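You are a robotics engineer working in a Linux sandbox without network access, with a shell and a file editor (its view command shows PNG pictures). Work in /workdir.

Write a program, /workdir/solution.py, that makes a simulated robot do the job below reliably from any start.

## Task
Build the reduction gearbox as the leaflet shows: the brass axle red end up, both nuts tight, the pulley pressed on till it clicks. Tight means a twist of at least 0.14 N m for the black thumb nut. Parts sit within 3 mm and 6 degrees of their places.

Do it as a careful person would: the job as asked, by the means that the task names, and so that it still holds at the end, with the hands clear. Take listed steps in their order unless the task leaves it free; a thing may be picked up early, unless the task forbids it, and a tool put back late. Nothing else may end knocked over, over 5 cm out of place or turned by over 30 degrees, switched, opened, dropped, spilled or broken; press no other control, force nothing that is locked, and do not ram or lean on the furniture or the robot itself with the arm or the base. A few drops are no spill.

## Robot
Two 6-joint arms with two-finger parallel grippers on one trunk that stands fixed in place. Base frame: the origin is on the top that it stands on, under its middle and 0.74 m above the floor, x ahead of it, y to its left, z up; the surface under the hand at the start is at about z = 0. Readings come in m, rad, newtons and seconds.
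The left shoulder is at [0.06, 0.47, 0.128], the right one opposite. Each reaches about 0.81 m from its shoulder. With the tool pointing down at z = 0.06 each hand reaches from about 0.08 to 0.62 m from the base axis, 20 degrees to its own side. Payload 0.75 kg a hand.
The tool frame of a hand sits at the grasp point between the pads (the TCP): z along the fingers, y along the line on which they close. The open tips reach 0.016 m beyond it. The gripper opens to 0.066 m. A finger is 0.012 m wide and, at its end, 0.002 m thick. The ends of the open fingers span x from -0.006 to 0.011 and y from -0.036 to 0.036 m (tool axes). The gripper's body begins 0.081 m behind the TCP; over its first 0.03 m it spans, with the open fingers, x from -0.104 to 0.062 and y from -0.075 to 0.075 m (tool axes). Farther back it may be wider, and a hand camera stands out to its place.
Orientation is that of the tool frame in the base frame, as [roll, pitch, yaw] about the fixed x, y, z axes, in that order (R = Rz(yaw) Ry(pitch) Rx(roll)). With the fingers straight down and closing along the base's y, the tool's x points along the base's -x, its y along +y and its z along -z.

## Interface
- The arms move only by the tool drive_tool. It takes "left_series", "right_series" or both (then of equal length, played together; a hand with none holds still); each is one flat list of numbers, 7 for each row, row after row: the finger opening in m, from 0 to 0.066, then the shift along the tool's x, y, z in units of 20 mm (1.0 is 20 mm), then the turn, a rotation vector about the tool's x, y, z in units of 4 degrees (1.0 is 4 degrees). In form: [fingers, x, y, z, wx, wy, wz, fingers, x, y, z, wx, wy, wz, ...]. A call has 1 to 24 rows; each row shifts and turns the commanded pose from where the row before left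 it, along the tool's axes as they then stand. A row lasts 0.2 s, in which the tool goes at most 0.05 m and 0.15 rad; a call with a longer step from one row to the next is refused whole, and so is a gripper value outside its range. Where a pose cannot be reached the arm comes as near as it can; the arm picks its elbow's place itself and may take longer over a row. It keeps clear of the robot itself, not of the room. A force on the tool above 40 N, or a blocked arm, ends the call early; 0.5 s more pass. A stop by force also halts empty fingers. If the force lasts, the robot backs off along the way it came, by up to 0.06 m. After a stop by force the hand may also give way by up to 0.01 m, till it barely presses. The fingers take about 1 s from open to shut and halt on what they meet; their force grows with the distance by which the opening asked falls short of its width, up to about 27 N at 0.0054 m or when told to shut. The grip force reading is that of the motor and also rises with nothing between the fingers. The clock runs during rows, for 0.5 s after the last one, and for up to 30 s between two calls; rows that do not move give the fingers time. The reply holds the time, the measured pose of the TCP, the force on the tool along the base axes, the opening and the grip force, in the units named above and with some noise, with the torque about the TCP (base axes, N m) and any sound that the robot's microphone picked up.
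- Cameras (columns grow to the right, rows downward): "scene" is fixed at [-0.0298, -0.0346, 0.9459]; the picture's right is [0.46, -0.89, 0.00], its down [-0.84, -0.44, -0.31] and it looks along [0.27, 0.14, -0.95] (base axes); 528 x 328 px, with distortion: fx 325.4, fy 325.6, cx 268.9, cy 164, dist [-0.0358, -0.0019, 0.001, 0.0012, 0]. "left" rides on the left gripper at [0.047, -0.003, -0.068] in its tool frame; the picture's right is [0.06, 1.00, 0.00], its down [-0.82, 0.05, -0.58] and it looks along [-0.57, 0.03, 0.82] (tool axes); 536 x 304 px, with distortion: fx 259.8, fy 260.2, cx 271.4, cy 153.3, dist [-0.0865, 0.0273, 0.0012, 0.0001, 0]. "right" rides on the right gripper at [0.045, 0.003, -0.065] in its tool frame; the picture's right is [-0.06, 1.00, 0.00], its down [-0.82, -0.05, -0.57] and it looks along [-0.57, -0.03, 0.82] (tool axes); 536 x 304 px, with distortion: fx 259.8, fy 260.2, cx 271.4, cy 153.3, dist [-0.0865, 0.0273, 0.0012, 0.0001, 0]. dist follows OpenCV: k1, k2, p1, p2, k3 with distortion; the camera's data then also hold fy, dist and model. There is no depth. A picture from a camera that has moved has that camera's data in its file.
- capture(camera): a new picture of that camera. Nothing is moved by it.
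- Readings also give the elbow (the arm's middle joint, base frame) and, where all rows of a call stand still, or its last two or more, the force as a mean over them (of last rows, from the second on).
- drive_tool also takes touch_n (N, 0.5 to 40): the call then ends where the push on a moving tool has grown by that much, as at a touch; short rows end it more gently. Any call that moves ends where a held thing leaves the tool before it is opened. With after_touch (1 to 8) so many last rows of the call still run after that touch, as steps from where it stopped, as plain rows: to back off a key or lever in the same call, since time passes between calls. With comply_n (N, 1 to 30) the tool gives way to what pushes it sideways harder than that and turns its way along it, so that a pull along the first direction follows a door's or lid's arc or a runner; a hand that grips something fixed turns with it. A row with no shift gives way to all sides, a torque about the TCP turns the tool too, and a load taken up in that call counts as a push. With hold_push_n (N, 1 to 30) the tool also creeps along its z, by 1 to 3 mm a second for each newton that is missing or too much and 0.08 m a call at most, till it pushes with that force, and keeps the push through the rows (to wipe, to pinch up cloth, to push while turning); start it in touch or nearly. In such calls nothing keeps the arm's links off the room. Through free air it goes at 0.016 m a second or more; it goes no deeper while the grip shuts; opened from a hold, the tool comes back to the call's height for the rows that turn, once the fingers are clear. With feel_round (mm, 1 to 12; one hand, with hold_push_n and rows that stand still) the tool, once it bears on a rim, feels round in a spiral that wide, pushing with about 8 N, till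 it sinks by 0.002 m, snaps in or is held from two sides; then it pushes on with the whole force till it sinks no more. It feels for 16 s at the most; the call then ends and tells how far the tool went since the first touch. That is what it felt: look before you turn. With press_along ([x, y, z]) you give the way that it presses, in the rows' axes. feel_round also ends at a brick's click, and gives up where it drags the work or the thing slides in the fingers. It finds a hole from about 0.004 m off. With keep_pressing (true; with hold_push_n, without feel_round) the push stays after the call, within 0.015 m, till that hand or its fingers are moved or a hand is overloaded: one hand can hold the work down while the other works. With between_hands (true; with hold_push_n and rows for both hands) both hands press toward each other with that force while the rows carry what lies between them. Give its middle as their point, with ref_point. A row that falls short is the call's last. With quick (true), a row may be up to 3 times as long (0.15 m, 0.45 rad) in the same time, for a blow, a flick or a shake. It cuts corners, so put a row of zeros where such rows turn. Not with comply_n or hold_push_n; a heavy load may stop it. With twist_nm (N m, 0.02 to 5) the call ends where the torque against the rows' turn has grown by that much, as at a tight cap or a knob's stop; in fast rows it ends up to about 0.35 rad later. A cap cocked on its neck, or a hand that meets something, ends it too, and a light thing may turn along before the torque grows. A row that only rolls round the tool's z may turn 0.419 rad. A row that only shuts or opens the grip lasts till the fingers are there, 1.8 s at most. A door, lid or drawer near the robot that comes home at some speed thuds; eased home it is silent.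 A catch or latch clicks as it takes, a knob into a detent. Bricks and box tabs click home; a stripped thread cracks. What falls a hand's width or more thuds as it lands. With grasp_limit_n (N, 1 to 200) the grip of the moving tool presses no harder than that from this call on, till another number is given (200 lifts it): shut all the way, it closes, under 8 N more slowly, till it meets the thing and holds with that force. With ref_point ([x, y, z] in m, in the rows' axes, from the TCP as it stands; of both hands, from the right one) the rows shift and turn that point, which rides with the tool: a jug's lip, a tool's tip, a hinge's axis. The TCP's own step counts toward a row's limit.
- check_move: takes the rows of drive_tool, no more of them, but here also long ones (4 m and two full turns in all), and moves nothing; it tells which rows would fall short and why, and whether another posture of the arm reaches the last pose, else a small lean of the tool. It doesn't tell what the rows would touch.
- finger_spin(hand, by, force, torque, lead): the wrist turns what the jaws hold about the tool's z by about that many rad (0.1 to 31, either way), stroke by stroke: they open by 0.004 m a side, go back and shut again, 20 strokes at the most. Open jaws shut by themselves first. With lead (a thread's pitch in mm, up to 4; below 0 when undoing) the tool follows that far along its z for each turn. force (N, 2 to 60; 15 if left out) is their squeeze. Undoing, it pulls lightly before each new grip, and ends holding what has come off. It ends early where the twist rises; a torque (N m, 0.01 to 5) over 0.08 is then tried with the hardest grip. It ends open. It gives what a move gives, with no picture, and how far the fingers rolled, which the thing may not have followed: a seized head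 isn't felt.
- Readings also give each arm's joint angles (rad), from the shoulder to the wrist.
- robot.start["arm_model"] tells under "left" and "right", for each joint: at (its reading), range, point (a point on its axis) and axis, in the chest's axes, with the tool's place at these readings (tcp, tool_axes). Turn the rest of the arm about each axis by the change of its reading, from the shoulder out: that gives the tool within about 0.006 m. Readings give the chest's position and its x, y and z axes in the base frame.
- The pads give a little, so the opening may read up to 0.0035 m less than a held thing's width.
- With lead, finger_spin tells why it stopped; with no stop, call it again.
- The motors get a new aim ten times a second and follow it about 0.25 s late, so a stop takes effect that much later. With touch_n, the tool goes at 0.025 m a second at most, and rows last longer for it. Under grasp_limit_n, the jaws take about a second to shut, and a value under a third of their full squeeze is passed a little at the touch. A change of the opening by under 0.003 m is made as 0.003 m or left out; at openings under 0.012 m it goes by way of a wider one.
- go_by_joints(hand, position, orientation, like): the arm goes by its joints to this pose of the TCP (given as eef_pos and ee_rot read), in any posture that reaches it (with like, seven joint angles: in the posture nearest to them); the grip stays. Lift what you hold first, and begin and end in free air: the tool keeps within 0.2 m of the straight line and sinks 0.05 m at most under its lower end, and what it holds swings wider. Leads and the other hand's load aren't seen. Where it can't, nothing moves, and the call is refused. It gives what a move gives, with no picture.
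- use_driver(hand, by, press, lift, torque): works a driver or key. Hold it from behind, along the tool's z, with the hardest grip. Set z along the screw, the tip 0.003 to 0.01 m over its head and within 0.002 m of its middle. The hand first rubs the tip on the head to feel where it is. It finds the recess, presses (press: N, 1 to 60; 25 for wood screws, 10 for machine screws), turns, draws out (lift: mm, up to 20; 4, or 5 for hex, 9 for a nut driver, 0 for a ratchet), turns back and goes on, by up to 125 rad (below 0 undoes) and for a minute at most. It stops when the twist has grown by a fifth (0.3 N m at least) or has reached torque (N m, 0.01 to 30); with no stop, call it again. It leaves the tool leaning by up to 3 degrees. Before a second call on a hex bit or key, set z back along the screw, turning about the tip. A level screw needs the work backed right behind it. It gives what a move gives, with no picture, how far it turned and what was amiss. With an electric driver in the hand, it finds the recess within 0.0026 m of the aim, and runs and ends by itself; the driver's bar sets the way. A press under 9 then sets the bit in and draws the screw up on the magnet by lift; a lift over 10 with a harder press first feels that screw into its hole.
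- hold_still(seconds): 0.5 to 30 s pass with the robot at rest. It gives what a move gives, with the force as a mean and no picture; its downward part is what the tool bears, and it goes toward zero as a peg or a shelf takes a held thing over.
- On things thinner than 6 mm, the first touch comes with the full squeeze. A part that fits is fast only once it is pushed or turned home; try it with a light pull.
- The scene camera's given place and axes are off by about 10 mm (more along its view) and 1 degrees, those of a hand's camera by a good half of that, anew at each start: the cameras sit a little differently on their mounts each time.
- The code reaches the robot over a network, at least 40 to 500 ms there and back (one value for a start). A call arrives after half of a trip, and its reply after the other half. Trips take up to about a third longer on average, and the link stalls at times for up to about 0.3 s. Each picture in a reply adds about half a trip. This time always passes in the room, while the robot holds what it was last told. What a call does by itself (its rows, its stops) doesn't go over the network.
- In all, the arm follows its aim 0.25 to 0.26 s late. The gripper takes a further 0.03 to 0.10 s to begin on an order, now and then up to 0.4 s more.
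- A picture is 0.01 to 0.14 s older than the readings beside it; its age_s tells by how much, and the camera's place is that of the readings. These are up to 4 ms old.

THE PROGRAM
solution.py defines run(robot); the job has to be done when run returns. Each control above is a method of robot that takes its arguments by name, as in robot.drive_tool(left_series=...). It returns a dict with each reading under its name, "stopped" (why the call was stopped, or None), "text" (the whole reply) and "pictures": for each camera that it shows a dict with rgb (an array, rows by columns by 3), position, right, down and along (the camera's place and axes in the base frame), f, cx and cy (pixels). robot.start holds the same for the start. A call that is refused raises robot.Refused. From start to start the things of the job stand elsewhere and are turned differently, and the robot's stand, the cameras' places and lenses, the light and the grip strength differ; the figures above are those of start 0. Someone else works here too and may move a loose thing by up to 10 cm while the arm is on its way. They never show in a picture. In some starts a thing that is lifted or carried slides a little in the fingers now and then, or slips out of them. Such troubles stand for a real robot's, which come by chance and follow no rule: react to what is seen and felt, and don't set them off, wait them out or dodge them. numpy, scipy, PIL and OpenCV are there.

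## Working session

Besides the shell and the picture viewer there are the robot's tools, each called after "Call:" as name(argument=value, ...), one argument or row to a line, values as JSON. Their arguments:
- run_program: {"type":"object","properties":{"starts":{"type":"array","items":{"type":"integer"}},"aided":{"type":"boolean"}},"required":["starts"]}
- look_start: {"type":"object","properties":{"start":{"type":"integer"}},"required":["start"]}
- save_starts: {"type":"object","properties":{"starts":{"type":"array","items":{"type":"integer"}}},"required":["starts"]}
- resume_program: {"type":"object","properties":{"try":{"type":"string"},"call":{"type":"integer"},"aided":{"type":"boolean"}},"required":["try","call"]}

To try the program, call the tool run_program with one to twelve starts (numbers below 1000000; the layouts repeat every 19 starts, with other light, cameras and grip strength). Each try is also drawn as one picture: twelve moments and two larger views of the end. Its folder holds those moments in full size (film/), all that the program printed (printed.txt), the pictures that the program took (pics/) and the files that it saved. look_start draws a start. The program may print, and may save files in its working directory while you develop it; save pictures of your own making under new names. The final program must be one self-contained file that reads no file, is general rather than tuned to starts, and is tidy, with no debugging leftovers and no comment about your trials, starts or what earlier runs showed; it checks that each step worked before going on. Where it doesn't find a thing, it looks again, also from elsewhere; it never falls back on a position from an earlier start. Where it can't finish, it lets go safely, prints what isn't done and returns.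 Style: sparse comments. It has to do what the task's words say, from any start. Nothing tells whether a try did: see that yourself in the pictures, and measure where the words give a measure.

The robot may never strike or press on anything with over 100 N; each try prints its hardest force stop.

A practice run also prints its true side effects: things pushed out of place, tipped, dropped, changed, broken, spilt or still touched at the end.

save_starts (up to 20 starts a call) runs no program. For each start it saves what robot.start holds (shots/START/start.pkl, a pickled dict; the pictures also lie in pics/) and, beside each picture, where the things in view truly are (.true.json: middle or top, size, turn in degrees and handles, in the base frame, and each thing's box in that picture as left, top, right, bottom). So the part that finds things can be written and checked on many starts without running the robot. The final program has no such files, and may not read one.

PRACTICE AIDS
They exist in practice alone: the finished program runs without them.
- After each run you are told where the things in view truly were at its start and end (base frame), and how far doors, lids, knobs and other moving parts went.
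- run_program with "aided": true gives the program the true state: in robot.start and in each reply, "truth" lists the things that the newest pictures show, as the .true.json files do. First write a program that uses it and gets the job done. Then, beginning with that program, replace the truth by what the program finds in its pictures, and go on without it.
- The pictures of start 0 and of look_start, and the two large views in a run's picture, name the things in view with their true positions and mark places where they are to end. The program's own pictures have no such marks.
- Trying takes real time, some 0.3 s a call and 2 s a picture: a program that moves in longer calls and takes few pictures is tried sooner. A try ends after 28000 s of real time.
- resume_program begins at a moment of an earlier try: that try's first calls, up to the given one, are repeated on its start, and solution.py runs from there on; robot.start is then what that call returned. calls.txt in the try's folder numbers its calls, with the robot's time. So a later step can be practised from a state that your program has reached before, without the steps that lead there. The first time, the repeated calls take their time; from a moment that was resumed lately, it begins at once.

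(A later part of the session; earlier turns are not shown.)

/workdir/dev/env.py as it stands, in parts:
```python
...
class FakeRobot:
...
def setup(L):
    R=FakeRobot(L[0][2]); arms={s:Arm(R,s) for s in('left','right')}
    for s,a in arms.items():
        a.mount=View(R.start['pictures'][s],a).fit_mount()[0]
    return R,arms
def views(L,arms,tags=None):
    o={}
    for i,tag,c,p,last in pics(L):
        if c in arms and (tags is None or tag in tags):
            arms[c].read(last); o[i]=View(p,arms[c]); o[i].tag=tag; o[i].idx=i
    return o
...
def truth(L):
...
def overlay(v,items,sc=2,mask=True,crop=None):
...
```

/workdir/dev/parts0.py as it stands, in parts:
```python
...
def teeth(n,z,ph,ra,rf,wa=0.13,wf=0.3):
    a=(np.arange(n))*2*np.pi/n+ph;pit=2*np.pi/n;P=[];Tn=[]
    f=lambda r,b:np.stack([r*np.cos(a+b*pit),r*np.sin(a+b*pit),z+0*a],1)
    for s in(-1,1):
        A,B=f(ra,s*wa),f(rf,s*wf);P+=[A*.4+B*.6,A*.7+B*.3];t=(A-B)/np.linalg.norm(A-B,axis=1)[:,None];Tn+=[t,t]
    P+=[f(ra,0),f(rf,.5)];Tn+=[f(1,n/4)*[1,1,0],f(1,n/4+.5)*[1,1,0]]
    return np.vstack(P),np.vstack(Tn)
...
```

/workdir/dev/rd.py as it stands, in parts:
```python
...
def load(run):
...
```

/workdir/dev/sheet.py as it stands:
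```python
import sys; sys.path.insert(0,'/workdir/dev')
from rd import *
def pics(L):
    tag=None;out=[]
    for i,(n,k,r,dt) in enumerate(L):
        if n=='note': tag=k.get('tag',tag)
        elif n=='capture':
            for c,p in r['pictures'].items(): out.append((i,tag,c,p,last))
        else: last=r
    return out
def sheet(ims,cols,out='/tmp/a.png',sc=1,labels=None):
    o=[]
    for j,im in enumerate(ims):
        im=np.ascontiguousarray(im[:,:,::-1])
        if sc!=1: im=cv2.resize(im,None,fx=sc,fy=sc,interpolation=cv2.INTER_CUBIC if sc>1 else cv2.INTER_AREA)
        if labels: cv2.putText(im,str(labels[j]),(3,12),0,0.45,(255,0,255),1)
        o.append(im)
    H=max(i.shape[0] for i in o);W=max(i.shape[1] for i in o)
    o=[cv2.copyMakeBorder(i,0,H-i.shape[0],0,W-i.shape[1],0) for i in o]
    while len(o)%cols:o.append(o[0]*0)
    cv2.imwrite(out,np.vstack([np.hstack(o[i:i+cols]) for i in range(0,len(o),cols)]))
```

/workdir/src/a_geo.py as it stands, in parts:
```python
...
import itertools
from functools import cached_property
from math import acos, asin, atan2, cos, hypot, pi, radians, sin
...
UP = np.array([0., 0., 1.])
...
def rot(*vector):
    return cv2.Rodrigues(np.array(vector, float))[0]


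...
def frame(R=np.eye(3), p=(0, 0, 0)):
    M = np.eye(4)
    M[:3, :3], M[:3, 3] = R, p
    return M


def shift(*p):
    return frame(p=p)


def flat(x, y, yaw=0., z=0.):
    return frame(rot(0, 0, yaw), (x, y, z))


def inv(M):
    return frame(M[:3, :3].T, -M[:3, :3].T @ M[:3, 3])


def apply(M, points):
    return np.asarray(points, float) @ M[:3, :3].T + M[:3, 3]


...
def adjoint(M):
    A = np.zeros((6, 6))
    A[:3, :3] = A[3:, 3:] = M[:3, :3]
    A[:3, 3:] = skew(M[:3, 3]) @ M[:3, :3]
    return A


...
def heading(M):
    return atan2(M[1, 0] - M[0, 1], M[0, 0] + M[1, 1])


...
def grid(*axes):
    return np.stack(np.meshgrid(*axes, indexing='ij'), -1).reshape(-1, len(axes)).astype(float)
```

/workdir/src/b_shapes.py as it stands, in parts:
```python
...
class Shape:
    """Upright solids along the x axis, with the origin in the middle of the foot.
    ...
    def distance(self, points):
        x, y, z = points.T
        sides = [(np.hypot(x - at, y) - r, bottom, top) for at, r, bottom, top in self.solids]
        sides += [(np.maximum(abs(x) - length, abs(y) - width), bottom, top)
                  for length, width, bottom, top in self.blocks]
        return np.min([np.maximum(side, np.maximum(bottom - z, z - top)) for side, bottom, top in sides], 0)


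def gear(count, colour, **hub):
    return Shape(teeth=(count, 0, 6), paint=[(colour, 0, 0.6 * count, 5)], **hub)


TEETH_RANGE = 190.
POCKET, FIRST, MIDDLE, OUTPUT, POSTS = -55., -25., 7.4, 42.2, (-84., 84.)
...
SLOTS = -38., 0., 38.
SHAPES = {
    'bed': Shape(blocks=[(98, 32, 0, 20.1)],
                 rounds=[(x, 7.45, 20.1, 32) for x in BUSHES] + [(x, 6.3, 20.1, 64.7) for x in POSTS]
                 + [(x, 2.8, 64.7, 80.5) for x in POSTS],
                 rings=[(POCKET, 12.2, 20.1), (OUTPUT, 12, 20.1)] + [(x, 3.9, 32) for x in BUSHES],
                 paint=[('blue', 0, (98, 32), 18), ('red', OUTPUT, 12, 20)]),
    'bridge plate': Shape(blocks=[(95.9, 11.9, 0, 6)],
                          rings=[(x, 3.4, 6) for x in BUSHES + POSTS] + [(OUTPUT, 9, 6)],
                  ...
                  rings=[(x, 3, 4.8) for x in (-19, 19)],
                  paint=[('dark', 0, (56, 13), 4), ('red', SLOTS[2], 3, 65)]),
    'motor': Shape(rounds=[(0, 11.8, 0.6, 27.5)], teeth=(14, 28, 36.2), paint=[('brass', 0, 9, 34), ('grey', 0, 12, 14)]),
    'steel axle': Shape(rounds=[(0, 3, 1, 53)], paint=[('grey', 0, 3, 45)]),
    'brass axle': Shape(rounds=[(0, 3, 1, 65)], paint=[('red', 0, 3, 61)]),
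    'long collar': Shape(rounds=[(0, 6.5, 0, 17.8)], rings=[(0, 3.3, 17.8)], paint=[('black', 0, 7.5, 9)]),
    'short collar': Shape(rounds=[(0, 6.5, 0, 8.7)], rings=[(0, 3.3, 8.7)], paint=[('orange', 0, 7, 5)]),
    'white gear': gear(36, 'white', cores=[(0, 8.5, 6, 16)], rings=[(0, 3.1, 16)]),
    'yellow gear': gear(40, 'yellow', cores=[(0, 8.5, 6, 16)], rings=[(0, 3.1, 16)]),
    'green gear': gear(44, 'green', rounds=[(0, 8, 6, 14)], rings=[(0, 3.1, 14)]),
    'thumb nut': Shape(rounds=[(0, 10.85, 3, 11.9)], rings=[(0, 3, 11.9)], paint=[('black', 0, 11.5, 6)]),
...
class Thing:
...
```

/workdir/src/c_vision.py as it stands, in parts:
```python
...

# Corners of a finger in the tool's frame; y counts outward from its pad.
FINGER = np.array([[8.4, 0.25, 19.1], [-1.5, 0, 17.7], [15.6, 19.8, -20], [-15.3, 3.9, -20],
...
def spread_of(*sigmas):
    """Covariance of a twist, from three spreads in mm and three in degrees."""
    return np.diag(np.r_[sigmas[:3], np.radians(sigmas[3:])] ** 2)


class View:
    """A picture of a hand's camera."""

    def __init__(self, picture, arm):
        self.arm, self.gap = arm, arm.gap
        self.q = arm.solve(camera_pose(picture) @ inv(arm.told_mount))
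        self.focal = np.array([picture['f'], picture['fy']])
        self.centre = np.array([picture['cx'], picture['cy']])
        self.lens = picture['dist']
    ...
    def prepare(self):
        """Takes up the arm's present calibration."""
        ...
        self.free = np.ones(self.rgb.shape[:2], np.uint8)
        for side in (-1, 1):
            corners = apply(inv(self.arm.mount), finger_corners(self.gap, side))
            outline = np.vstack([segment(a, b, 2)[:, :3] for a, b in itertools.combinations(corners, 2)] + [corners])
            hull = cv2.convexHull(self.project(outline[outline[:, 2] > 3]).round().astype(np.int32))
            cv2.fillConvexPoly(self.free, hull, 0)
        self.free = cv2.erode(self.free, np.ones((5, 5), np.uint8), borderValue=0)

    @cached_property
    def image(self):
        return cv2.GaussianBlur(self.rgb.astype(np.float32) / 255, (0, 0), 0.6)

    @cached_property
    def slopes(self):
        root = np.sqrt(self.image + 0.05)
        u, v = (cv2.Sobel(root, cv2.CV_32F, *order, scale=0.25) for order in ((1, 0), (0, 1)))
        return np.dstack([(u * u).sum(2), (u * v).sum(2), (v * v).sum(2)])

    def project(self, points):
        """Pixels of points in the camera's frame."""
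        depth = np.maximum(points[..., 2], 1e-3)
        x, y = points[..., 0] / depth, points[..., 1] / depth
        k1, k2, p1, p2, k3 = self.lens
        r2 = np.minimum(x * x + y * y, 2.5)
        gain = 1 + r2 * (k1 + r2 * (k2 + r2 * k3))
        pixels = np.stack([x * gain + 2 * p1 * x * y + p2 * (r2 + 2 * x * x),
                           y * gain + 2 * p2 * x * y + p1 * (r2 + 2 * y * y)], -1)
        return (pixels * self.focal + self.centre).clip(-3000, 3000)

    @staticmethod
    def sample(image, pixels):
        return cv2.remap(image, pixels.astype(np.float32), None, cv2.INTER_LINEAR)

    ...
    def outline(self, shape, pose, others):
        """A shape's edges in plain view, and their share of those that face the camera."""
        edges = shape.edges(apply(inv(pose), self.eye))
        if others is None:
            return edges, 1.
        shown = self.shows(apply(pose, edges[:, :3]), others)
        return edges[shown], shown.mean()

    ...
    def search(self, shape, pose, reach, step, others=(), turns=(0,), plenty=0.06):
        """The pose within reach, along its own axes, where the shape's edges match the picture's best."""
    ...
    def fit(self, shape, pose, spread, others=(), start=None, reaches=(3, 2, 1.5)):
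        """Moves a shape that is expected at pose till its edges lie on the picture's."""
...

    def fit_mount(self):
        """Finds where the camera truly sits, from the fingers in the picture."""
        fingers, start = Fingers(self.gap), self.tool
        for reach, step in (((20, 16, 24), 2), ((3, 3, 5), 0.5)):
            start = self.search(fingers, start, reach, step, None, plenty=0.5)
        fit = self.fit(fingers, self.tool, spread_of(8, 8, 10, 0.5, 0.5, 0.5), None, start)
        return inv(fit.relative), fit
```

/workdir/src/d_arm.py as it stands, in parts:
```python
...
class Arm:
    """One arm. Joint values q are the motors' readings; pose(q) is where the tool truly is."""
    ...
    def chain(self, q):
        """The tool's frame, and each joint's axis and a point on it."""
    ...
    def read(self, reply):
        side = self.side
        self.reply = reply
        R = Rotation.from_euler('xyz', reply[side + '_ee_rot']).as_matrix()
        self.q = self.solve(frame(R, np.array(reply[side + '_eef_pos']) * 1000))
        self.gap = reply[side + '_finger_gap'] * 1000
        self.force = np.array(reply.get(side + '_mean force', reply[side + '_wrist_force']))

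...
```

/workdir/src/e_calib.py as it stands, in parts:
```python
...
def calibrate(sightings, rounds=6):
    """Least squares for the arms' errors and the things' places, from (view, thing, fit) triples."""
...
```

View /tmp/a.png

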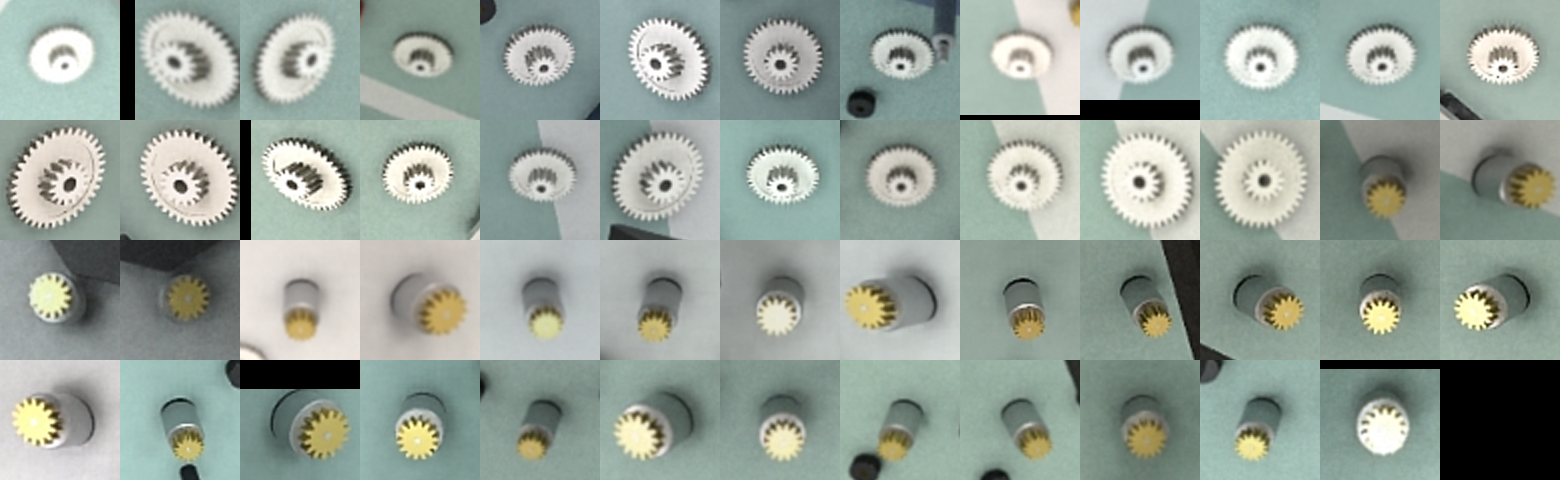

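```bash
cd /workdir; python - <<'EOF'
s=open('src/c_vision.py').read()
s=s.replace('''    def project(self, points):''','''    @cached_property
    def colours(self):
        """For each colour's name, a map that is about 1 higher on that colour than around it."""
        hue, strength, value = cv2.split(cv2.cvtColor(self.image, cv2.COLOR_RGB2HSV))
        hue = (hue + 60) % 360 - 60

        def tint(low, high, least):
            return (np.minimum(hue - low, high - hue) / 4).clip(0, 1) * ((strength - least) / 0.12).clip(0, 1)

        blue = np.log((self.image[..., 2] + 0.05) / (self.image[..., 1] + 0.05))
        blue = (blue - np.percentile(blue[self.free > 0], 30) - 0.04) / 0.06
        dark, pale = -np.log(value + 0.03), np.log(self.image.min(2).clip(0.35))
        return {'red': tint(-15, 16, 0.3), 'orange': tint(13, 40, 0.3), 'yellow': tint(34, 60, 0.4),
                'green': tint(110, 152, 0.24), 'brass': np.maximum(tint(30, 80, 0.1), (value - 0.93) / 0.06),
                'blue': blue.clip(0, 1) * (value > 0.2), 'black': 1.3 * dark, 'dark': 2.5 * dark, 'pale': 3 * pale}

    def project(self, points):''')
s=s.replace('''    def fit_mount(self):''','''    def proposals(self, shape, floor, centre, reach, most):
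        """Poses on a level floor, near centre, where the picture has the shape's colours."""
        step = 2. if shape.round else 3.
        axis = np.arange(-reach - shape.radius - 8, reach + shape.radius + 8, step)
        ground = grid(axis + centre[0], axis + centre[1], [floor]).reshape(len(axis), len(axis), 3)
        yaws = [0.] if shape.round else np.radians(np.arange(0, 360, 6))
        scores = np.zeros((len(yaws), len(axis), len(axis)), np.float32)
        for colour, x, size, z in shape.paint:
            points = apply(inv(self.camera), ground + z * UP)
            pixels = self.project(points)
            free = (self.sample(self.free, pixels) * (points[..., 2] > 20) * (norm(points, axis=2) < SIGHT))
            layer = np.dstack([self.sample(self.colours[colour], pixels) * free, free]).astype(np.float32)
            for score, yaw in zip(scores, yaws):
                inside, around = (cv2.filter2D(layer, -1, kernel, borderType=cv2.BORDER_CONSTANT)
                                  for kernel in paint_kernels(x, size, yaw, step))
                contrast = inside[..., 0] / (inside[..., 1] + 0.01) - around[..., 0] / (around[..., 1] + 0.01)
                score += np.where((inside[..., 1] > 0.6) & (around[..., 1] > 0.4), contrast.clip(-1, 1), -9)
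        best, found = scores.max(0) / len(shape.paint), []
        while len(found) < most and best.max() > 0.2:
            i, j = np.unravel_index(best.argmax(), best.shape)
            found.append((best[i, j], flat(*ground[i, j, :2], yaws[scores[:, i, j].argmax()], floor)))
            best[norm(ground - ground[i, j], axis=2) < shape.radius + 6] = 0
        return found

    def match(self, shape, pose, reach, spread, others=()):
        """Searches near pose, within reach along its axes, and then fits."""
        turns = np.radians([-4, -2, 0, 2, 4]) * min(1, max(reach) / 5) if not shape.round else [0]
        if shape.teeth and norm(pose[:3, 3] - self.eye) < TEETH_RANGE:
            turns = np.arange(5) / 5 * 2 * pi / shape.teeth[0]
        step = max(0.5, max(reach) / 7, np.prod(np.add(reach, 0.25)) ** (1 / 3) / 6)
        start = self.search(shape, pose, reach, step, others, turns)
        if shape.round:
            pose = frame(start[:3, :3], pose[:3, 3])
        return self.fit(shape, pose, spread, others, start)

    def fit_mount(self):''')
s=s.replace('''class View:''','''@lru_cache(None)
def paint_kernels(x, size, yaw, step):
    """Averaging kernels over a patch of paint and over a band round it."""
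    n = int((abs(x) + np.max(size) + 12) / step) + 1
    points = grid(*[np.arange(-n, n + 1) * step] * 2) @ rot(0, 0, yaw)[:2, :2] - [x, 0]
    out = (abs(points) - size).max(1) if isinstance(size, tuple) else norm(points, axis=1) - size
    return [(mask / mask.sum()).astype(np.float32).reshape(2 * n + 1, -1) for mask in (out < 0, abs(out - 5) < 3)]


class View:''')
s=s.replace("# Corners of a finger","SIGHT = 460.\n# Corners of a finger")
open('src/c_vision.py','w').write(s)
s=open('src/a_geo.py').read().replace("import cached_property","import cached_property, lru_cache");open('src/a_geo.py','w').write(s)
s=open('src/b_shapes.py').read()
s=s.replace("""def gear(count, colour, **hub):
    return Shape(teeth=(count, 0, 6), paint=[(colour, 0, 0.6 * count, 5)], **hub)


""","")
s=s.replace("gear(36, 'white', cores=[(0, 8.5, 6, 16)], rings=[(0, 3.1, 16)]),","Shape(teeth=(36, 0, 6), cores=[(0, 8.5, 6, 16)], rings=[(0, 3.1, 16)],\n                        paint=[('pale', 0, 21, 6), ('dark', 0, 5, 14)]),")
s=s.replace("gear(40, 'yellow', cores=[(0, 8.5, 6, 16)], rings=[(0, 3.1, 16)]),","Shape(teeth=(40, 0, 6), cores=[(0, 8.5, 6, 16)], rings=[(0, 3.1, 16)],\n                         paint=[('yellow', 0, 24, 5)]),")
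s=s.replace("gear(44, 'green', rounds=[(0, 8, 6, 14)], rings=[(0, 3.1, 14)]),","Shape(teeth=(44, 0, 6), rounds=[(0, 8, 6, 14)], rings=[(0, 3.1, 14)],\n                        paint=[('green', 0, 26.5, 5)]),")
s=s.replace("paint=[('brass', 0, 9, 34), ('grey', 0, 12, 14)]","paint=[('brass', 0, 9, 35)]").replace(", paint=[('grey', 0, 3, 45)]","").replace(", paint=[('red', 0, 3, 61)]","")
s=s.replace("('red', SLOTS[2], 3, 65)","('red', SLOTS[2], 3.5, 65)")
open('src/b_shapes.py','w').write(s)
EOF
cat >> dev/env.py <<'EOF'
def cached(r):
    import pickle
    c,T=pickle.load(open('/workdir/dev/cal.pkl','rb'))[r];L=load(r);R=FakeRobot(L[0][2]);arms={s:Arm(R,s) for s in c}
    for s,a in arms.items(): a.errors,a.offset,a.mount=c[s]
    return L,arms,views(L,arms),[Thing(*t) for t in T]
EOF
cat > /tmp/t.py <<'EOF'
exec(open('/workdir/dev/env.py').read())
import pickle,collections,time
R=collections.defaultdict(list);t0=time.time();tm=collections.Counter()
for r in [os.path.basename(r)+'/' for r in sorted(glob.glob('/workdir/runs/00[89]*'))]:
    L,arms,V,T=cached(r)
    for v in V.values():
        for k,sh in SHAPES.items():
            if not sh.paint or not sh.round: continue
            t1=time.time()
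            c=v.eye+v.camera[:3,2]*200
            for sc,p in v.proposals(sh,0,c,300,4):
                f=v.match(sh,p,(5,5,0),spread_of(4,4,.7,.4,.4,5))
                ok=any(t.kind==k and norm((t.pose-f.pose)[:2,3])<4 for t in T)
                R[k].append((ok,sc,f.support,f.seen,r,v.idx,f.pose[:2,3]))
            tm[k]+=time.time()-t1
    print(r,[(t.kind) for t in T if t.shape.round and t.shape.paint and not any(e[0] and e[4]==r and norm(e[6]-t.pose[:2,3])<4 for e in R[t.kind])])
print(time.time()-t0,tm)
pickle.dump(R,open('/tmp/R.pkl','wb'))
for k,a in R.items():
    tr=np.array([e[1:4] for e in a if e[0]]);fa=np.array([e[1:4] for e in a if not e[0]]).reshape(-1,3)
    print(k,len(tr),'colour',np.percentile(tr[:,0],[0,10,50]),'sup',np.percentile(tr[:,1],[0,10,50]),'| false',len(fa),[tuple(e[:2].round(2).tolist()) for e in sorted(fa,key=lambda e:-e[1]*min(1,e[0]*1.5))[:5]])
EOF
time python /tmp/t.py
```

```text
008_start0/ []
008_start2/ []
009_start1/ []
009_start12/ []
009_start17/ []
009_start4/ []
009_start6/ []
009_start8/ []
64.7119722366333 Counter({'white gear': 13.31656551361084, 'motor': 11.563913106918335, 'thumb nut': 8.572803735733032, 'long collar': 8.455575704574585, 'pulley': 6.160182476043701, 'green gear': 5.532992839813232, 'yellow gear': 5.355414152145386, 'short collar': 4.838892936706543})
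motor 32 colour [0.49 0.74 0.9 ] sup [0.57 0.64 0.73] | false 569 [(0.74, 0.62), (0.91, 0.59), (0.71, 0.58), (0.7, 0.57), (0.72, 0.57)]
long collar 58 colour [0.68 0.96 1.  ] sup [0.53 0.74 0.8 ] | false 646 [(1.0, 0.88), (1.0, 0.86), (0.77, 0.79), (0.69, 0.78), (1.0, 0.76)]
white gear 27 colour [0.5  0.54 0.64] sup [0.5  0.67 0.76] | false 671 [(0.75, 0.54), (0.77, 0.52), (0.67, 0.49), (0.65, 0.5), (0.7, 0.49)]
yellow gear 45 colour [0.55 0.78 0.96] sup [0.48 0.67 0.85] | false 89 [(0.66, 0.61), (0.6, 0.56), (0.76, 0.47), (0.77, 0.46), (0.58, 0.47)]
green gear 39 colour [0.61 0.85 0.95] sup [0.52 0.65 0.78] | false 97 [(0.59, 0.44), (0.64, 0.37), (0.54, 0.42), (0.59, 0.37), (0.52, 0.38)]
thumb nut 87 colour [0.77 0.95 1.  ] sup [0.71 0.79 0.88] | false 617 [(0.81, 0.8), (0.88, 0.8), (0.66, 0.76), (0.68, 0.75), (1.0, 0.71)]
pulley 48 colour [0.68 0.74 0.85] sup [0.9  0.93 0.96] | false 236 [(0.83, 0.96), (0.5, 0.93), (0.81, 0.67), (0.67, 0.62), (0.92, 0.61)]
short collar 40 colour [0.28 0.87 0.92] sup [0.7  0.77 0.92] | false 82 [(0.86, 0.81), (0.85, 0.73), (0.65, 0.73), (0.67, 0.7), (0.68, 0.66)]
real	1m5.096s
user	1m5.306s
sys	0m1.468s
```

```bash
cd /workdir; cat > /tmp/t.py <<'EOF'
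exec(open('/workdir/dev/env.py').read())
import pickle
R=pickle.load(open('/tmp/R.pkl','rb'));ims=[];lab=[];C={}
for k,a in R.items():
    for e in sorted([e for e in a if not e[0]],key=lambda e:-e[2]*min(1,e[1]*1.5))[:(7 if k in('motor','long collar','thumb nut') else 3)]:
        if e[4] not in C: C[e[4]]=cached(e[4])[2]
        v=C[e[4]][e[5]];p=flat(*e[6])
        ims.append(overlay(v,[(SHAPES[k],p,[])],2,False,(p[:3,3]+[0,0,8],60)));lab.append(f'{k[:6]} {e[2]:.2f} {e[3]:.1f}')
sheet(ims,12,labels=lab)
EOF
python /tmp/t.py
```

```text
(no output)
```

View /tmp/a.png

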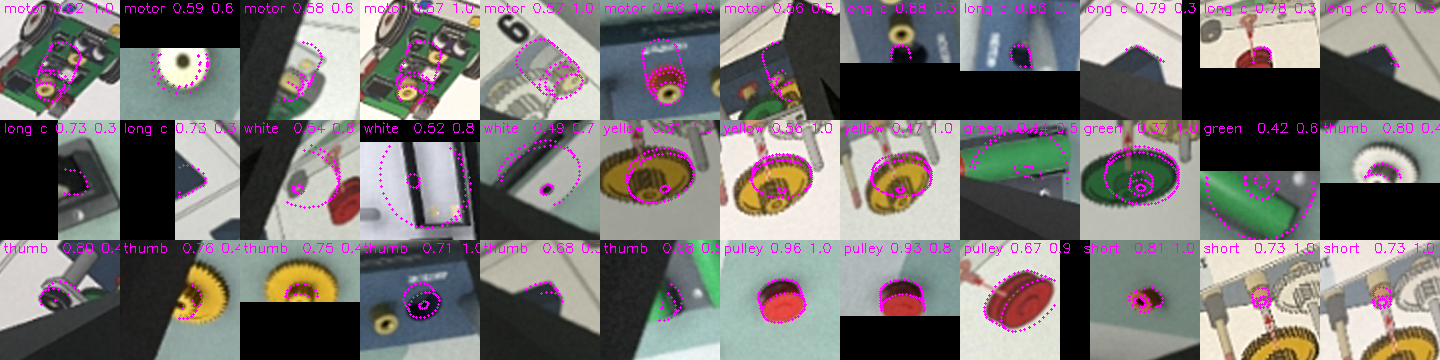

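```bash
cd /workdir; cat > src/f_world.py <<'EOF'


# ---------------------------------------------------------------- the table

# Survey poses round a shoulder: radius, degrees toward the other arm, degrees of lean.
SURVEY = [(150, -10, -18), (150, 35, -18), (150, 80, -18), (300, 85, -10), (300, 57, -10), (300, 28, -10),
          (300, 0, -10), (420, 15, 0), (450, 35, 0), (500, 52, 5), (470, 68, 0)]
LOOSE = {'motor': 1, 'long collar': 1, 'short collar': 1, 'white gear': 1, 'yellow gear': 1, 'green gear': 1,
         'thumb nut': 2, 'pulley': 1}
REST_HEIGHT = 12.
ON_TABLE = spread_of(4, 4, 0.1, 0.1, 0.1, 4)


def own_axes(spread, pose, axes=np.eye(4)):
    """A twist's covariance, given along axes, in the frame of pose."""
    A = adjoint(inv(pose) @ axes)
    return A @ spread @ A.T


def level(pose, floor):
    return flat(*pose[:2, 3], heading(pose), floor)


def apart(a, b):
    return norm(a[:2, 3] - b[:2, 3])


def sight(view, kind, floor=0., near=None, reach=300., doubt=1., others=(), most=3):
    """Likely places of a kind of thing in a picture, the best first, as (merit, fit).

    doubt tells how many times worse than a calibrated one the camera's pose is known.
    """
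    shape, found = SHAPES[kind], []
    centre = view.eye + 200 * view.camera[:3, 2] if near is None else near
    for colour, pose in view.proposals(shape, floor, centre, reach, most):
        if view.outline(shape, pose, others)[1] < (0.7 if shape.round else 0.35):
            continue
        spread = ON_TABLE + own_axes(spread_of(1.5, 1.5, 1.5, 0.3, 0.3, 0.3), pose, view.camera) * doubt ** 2
        fit = view.match(shape, pose, (5, 5, 0), spread, others)
        if not shape.round:
            fit = view.fit(shape, pose, spread, others, fit.pose, (8, 6, 4, 3, 2, 1.5) if doubt > 2 else (3, 2, 1.5))
        if fit.seen > (0.8 if shape.round else 0.4):
            found.append((fit.support * min(1., 0.5 + 0.7 * colour), fit))
    return sorted(found, key=lambda pair: -pair[0])


def gather(views, kind, floor, doubt, least, taken=()):
    """Groups the sightings of a kind by place. Gives (thing, sightings), the best attested first."""
    groups, tolerance = [], 10 * doubt
    found = [(merit, view, fit) for view in views for merit, fit in sight(view, kind, floor, doubt=doubt)]
    for merit, view, fit in sorted(found, key=lambda item: -item[0]):
        pose = level(fit.pose, floor)
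        if merit < least or any(thing.covers(pose) for thing in taken):
            continue
        for group in groups:
            thing = group[1]
            if apart(thing.pose, pose) < tolerance and (thing.shape.round or abs(heading(inv(pose) @ thing.pose)) < 0.3):
                break
        else:
            group = [0., Thing(kind, pose), []]
            groups.append(group)
        group[0] += (merit - least + 0.05) * fit.seen
        group[2].append((view, group[1], fit))
    return [group[1:] for group in sorted(groups, key=lambda group: -group[0])]


# ---------------------------------------------------------------- planning

def hand_points(gap):
    """Points on the fingers, and on the gripper's body with its camera."""
    levels = np.arange(TIP, -70, -6.)
    back, front, thick = (np.interp(-levels, [-TIP, 20, 45, 70], values)
                          for values in ([-4, -15, -24, -30], [10, 16, 27, 30], [2, 20, 33, 40]))
    fingers = np.vstack([np.c_[back + (front - back) * u, side * (gap / 2 + thick * v), levels] for side in (-1, 1)
                         for u, v in ((0, 0), (1, 0), (0, .5), (1, .5), (0, 1), (.5, 1), (1, 1))])
    body = np.vstack([grid(np.linspace(-104, 62, 11), np.linspace(-75, 75, 9), [-81]),
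                      grid([-104, -20, 62], [-75, 0, 75], [-111, -150]),
                      grid([64], [-21, 0, 21], [-56]), grid([80], [-21, 21], [-75])])
    return fingers, body


TIP = 16.
TRUNK = Shape(cores=[(0, 52, 0, 110), (0, 28, 0, 900)])
ARM_FOOT = Shape(cores=[(0, 95, 0, 20), (0, 55, 0, 170)])
REST = Shape(blocks=[(62, 13, 0, REST_HEIGHT)])


class Room:
    """What is known of the things round the robot."""

    def __init__(self, arms):
        self.things = []
        self.fixtures = [(TRUNK, np.eye(4))] + [(ARM_FOOT, flat(*arm.shoulder[:2])) for arm in arms]
        self.leaflet = None

    def near(self, pose, *but, within=160.):
        return [thing for thing in self.things
                if thing not in but and apart(thing.pose, pose) < within + thing.shape.radius]

    def clearance(self, points, but=(), fixtures_only=False):
        centre = points.mean(0)
        spread = norm(points - centre, axis=1).max() + 40
        solids = self.fixtures + [(thing.shape, thing.pose) for thing in self.things
                                  if thing not in but and not fixtures_only]
        return min([40.] + [shape.distance(apply(inv(pose), points)).min() for shape, pose in solids
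                            if norm(pose[:2, 3] - centre[:2]) < spread + shape.radius
                            and points[:, 2].min() < pose[2, 3] + shape.height + 40])

    def strain(self, arm, T):
        """How awkward a pose is for the arm's joints; infinite where it is out of reach."""
        q = arm.joints(T)
        if q[2] < 0.5 or q[2] > 2.7 or abs(q[3]) > 1.2 or q[4] < 0.4 or (np.minimum(q - arm.low, arm.high - q) < 0.1).any():
            return np.inf
        return (max(0, 1.15 - q[2]) / 0.35) ** 2 + 0.4 * q[3] ** 2 + 0.03 * q[5] ** 2 + max(0, q[4] - 1.9) * 5

    def risk(self, arm, T, gap, but=()):
        """How near the hand comes to things; infinite where it would touch."""
        fingers, body = (apply(T, points) for points in hand_points(gap))
        _, _, joints = arm.chain(arm.joints(T))
        forearm = np.linspace(joints[2], joints[3], 12)
        margins = np.array([self.clearance(fingers, but) - 1, self.clearance(body, but) - 4,
                            self.clearance(forearm, but, True) - 36])
        if margins.min() < 0:
            return np.inf
        cost = 3 * max(0, 1 - margins[0] / 8) ** 2 + 3 * max(0, 1 - margins[1] / 25) ** 2
        if self.leaflet is not None:
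            points = np.vstack([fingers, body])
            beyond = (points[:, 0] - self.leaflet - 0.45 * points[:, 2])[points[:, 2] < 280].max(initial=-99)
            cost += (max(0, beyond + 10) / 15) ** 2
        return cost

    def best_pose(self, arm, poses, gap, but=(), rises=(0.,)):
        """The cheapest of (cost, pose) pairs that the arm reaches freely, also when raised by rises."""
        rated = [(cost + max(self.strain(arm, shift(0, 0, rise) @ T) for rise in (rises[0], rises[-1])), T)
                 for cost, T in poses]
        best = np.inf, None
        for cost, T in sorted(rated, key=lambda pair: pair[0]):
            if cost >= best[0]:
                break
            cost += max(self.risk(arm, shift(0, 0, rise) @ T, gap, but) for rise in rises)
            if cost < best[0]:
                best = cost, T
        return best
EOF
python - <<'EOF'
s=open('/workdir/src/b_shapes.py').read()
s+='''
    def covers(self, pose):
        """Whether the middle of pose lies within this thing's outline."""
        return self.shape.distance(apply(inv(self.pose) @ pose, np.zeros((1, 3))) * [1, 1, 0] + [0, 0, 3.5])[0] < 3
'''
open('/workdir/src/b_shapes.py','w').write(s)
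EOF
cat > /tmp/t.py <<'EOF'
exec(open('/workdir/dev/env.py').read())
import time
for r in [os.path.basename(r)+'/' for r in sorted(glob.glob('/workdir/runs/00[89]*'))]:
    L=load(r);R,arms=setup(L);V=list(views(L,arms).values());T=truth(L);t0=time.time()
    err=lambda t:min([round(apart(t.pose,u.pose)) for u in T if u.kind==t.kind] or [-1])
    S=[];o=[]
    for k,fl in(('bed',0),('bridge plate',12)):
        G=gather(V,k,fl,8,0.6);S+=G[0][1];o.append([(err(t),''.join(s[0].arm.side[0] for s in ss)) for t,ss in G])
    calibrate(S);[v.prepare() for v in V];t1=time.time()
    print(r,o,round(t1-t0))
    taken=[];S=[];o=[]
    for k,fl in[('bed',0),('bridge plate',12),('rack',0)]+[(k,0) for k in('green gear','yellow gear','pulley','white gear','thumb nut','short collar','long collar','motor')]:
        G=gather(V,k,fl,1.5,0.5,taken);n=LOOSE.get(k,1)
        for t,ss in G[:n]: taken.append(t);S+=ss
        o.append((k[:6],[(err(t),len(ss)) for t,ss in G[:n+1]]))
    calibrate(S);print('   ',' '.join(f'{k}{g}' for k,g in o).replace(', ',','),round(time.time()-t1),flush=True)
EOF
time python /tmp/t.py
```

```text
008_start0/ [[(10, 'llr')], [(12, 'llrlr')]] 68
    bed[(4,2)] bridge[(3,5),(85,1)] rack[(2,2),(3,1)] green [(4,4)] yellow[(2,3)] pulley[(7,7),(548,1)] white [(4,1)] thumb [(2,8),(3,5),(42,1)] short [(2,6),(230,1)] long c[(4,9),(431,1)] motor[(1,2)] 117
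008_start2/ [[(5, 'lllrr')], [(10, 'rlrl'), (91, 'r')]] 70
    bed[(4,5)] bridge[(4,4),(89,1)] rack[(6,4),(2,1)] green [(6,4)] yellow[(4,1)] pulley[(3,5),(391,1)] white [(3,3)] thumb [(5,5),(3,4),(456,1)] short [(4,6)] long c[(4,7),(340,1)] motor[(3,3),(1119,1)] 117
009_start1/ [[(9, 'llllrr')], [(8, 'lrl')]] 68
    bed[(3,6)] bridge[(3,3),(4,1)] rack[(4,2),(976,1)] green [(3,1)] yellow[(1,4)] pulley[(2,6),(327,1)] white [(2,3)] thumb [(4,5),(3,4),(235,1)] short [(3,7)] long c[(3,6),(400,1)] motor[(3,3)] 119
Still running in the background as job /tmp/bash_jobs.1000/1856d9afd325 (pid 2314).
```

```bash
cd /workdir; kill -- -$(cat /tmp/bash_jobs.1000/1856d9afd325/pid); python - <<'EOF'
s=open('src/c_vision.py').read()
a=s.index("@lru_cache(None)"); b=s.index("class View:")
s=s[:a]+'''@lru_cache(None)
def paint_kernels(size, yaw, step):
    """Averaging kernels over a patch of paint and over a band round it."""
    n = int((norm(size) + 10) / step)
    points = grid(*[np.arange(-n, n + 1) * step] * 2) @ rot(0, 0, yaw)[:2, :2]
    out = (abs(points) - size).max(1) if np.ndim(size) else norm(points, axis=1) - size
    return [(mask / mask.sum()).astype(np.float32).reshape(2 * n + 1, -1) for mask in (out < 0, abs(out - 5) < 3)]


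'''+s[b:]
a=s.index("    def proposals("); b=s.index("    def match(")
s=s[:a]+'''    def contrast(self, colour, size, ground, step, yaws):
        """For each yaw, a map over ground of how much a patch of that size stands out in that colour."""
        points = apply(inv(self.camera), ground)
        pixels = self.project(points)
        free = self.sample(self.free, pixels) * (points[..., 2] > 20) * ((points ** 2).sum(2) < SIGHT ** 2)
        layer = np.dstack([self.sample(self.colours[colour], pixels) * free, free]).astype(np.float32)
        for yaw in yaws:
            inside, around = (cv2.filter2D(layer, -1, kernel, borderType=cv2.BORDER_CONSTANT)
                              for kernel in paint_kernels(size, yaw, step))
            contrast = inside[..., 0] / (inside[..., 1] + 0.01) - around[..., 0] / (around[..., 1] + 0.01)
            yield np.where((inside[..., 1] > 0.6) & (around[..., 1] > 0.4) & (contrast > 0.1), contrast.clip(0, 1), -9)

    def proposals(self, shape, floor, centre, reach, most):
        """Poses on a level floor, near centre, where the picture has the shape's colours."""
        step = 2.5 if shape.round else 4.
        axis = np.arange(-reach - shape.radius - 8, reach + shape.radius + 8, step, np.float32)
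        ground = grid(axis + centre[0], axis + centre[1], [floor]).reshape(len(axis), len(axis), 3)
        yaws = [0.] if shape.round else np.radians(np.arange(0, 360, 7.5))
        scores = np.zeros((len(yaws), len(axis), len(axis)), np.float32)
        for colour, x, size, z in reversed(shape.paint):
            maps = list(self.contrast(colour, size, ground + z * UP, step, yaws[:24 if np.ndim(size) else 1]))
            if x:
                maps = [cv2.dilate(maps[0], np.ones((3, 3), np.uint8))]
            for score, yaw, contrast in zip(scores, yaws, itertools.cycle(maps)):
                score += np.roll(contrast, (-round(x * cos(yaw) / step), -round(x * sin(yaw) / step)), (0, 1))
            if scores.max() < 0:
                return []
        best, found = scores.max(0) / len(shape.paint), []
        while len(found) < most and best.max() > 0.25:
            i, j = np.unravel_index(best.argmax(), best.shape)
            found.append((best[i, j], flat(*ground[i, j, :2], yaws[scores[:, i, j].argmax()], floor)))
            best[np.hypot.outer(axis - axis[i], axis - axis[j]) < shape.radius + 6] = 0
        return found

'''+s[b:]
s=s.replace("np.radians([-4, -2, 0, 2, 4])","np.radians([-3, 0, 3])")
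open('src/c_vision.py','w').write(s)
EOF
time python /tmp/t.py
```

```text
008_start0/ [[(10, 'llr')], [(12, 'llrlr')]] 7
    bed[(4,2)] bridge[(2,5),(85,1)] rack[(2,2)] green [(2,4)] yellow[(2,3)] pulley[(6,7),(547,1)] white [(4,3)] thumb [(2,7),(3,6),(42,1)] short [(2,6),(229,1)] long c[(4,9),(430,1)] motor[(1,2)] 15
008_start2/ [[(5, 'lllrr')], [(10, 'rlrl')]] 7
    bed[(4,5)] bridge[(4,3),(89,2)] rack[(3,3),(971,1)] green [(6,4)] yellow[(4,1)] pulley[(3,5),(389,1)] white [(1,3)] thumb [(5,5),(3,4),(457,1)] short [(4,6)] long c[(5,7),(340,1)] motor[(3,3),(1119,1)] 15
009_start1/ [[(9, 'llllrr')], [(16, 'rll')]] 7
    bed[(3,6)] bridge[(3,3)] rack[(4,2)] green [(3,1)] yellow[(1,4)] pulley[(2,6),(327,1)] white [(4,3)] thumb [(4,7),(2,4),(234,1)] short [(2,7),(303,1)] long c[(3,9),(400,1)] motor[(3,3)] 15
009_start12/ [[(11, 'llr')], [(10, 'lrrl')]] 8
    bed[(2,3)] bridge[(2,5)] rack[(3,3)] green [(4,1)] yellow[(3,4),(495,1)] pulley[(1,2)] white [(2,3),(591,1)] thumb [(1,8),(1,5),(298,1)] short [(1,2),(542,1)] long c[(1,5),(442,2)] motor[(4,4),(784,1)] 16
009_start17/ [[(19, 'llrr')], [(4, 'rlrl')]] 6
    bed[(4,3)] bridge[(6,4)] rack[(6,4),(994,1)] green [(6,7)] yellow[(7,6)] pulley[(4,4),(487,1)] white [(6,4)] thumb [(6,5),(5,4),(425,1)] short [(6,5),(253,1)] long c[(6,5),(427,2)] motor[(4,5),(807,2)] 14
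009_start4/ [[(1, 'lllrr')], [(12, 'rrlrll'), (88, 'r')]] 6
    bed[(5,4)] bridge[(5,6),(85,1)] rack[(5,1)] green [(5,5)] yellow[(6,4),(408,1)] pulley[(6,4),(313,1)] white [(5,1)] thumb [(3,3),(5,2),(433,1)] short [(5,2),(484,1)] long c[(5,3),(457,1)] motor[(5,1)] 13
009_start6/ [[(2, 'lll')], [(12, 'lrl')]] 7
    bed[(4,3)] bridge[(4,3)] rack[(6,2)] green [(6,3)] yellow[(2,3)] pulley[(3,7),(145,1)] white [(5,3)] thumb [(4,5),(3,5),(256,1)] short [(1,5)] long c[(6,7),(303,1)] motor[(4,6),(626,1)] 15
009_start8/ [[(20, 'll')], [(16, 'rlrl')]] 6
    bed[(2,3)] bridge[(1,4)] rack[(2,1)] green [(6,4)] yellow[(5,4)] pulley[(5,7),(393,1)] white [(4,3)] thumb [(2,6),(5,4),(297,1)] short [(1,8)] long c[(3,2),(444,1)] motor[(3,5),(387,1)] 14
real	2m55.310s
user	2m54.711s
sys	0m0.851s
```

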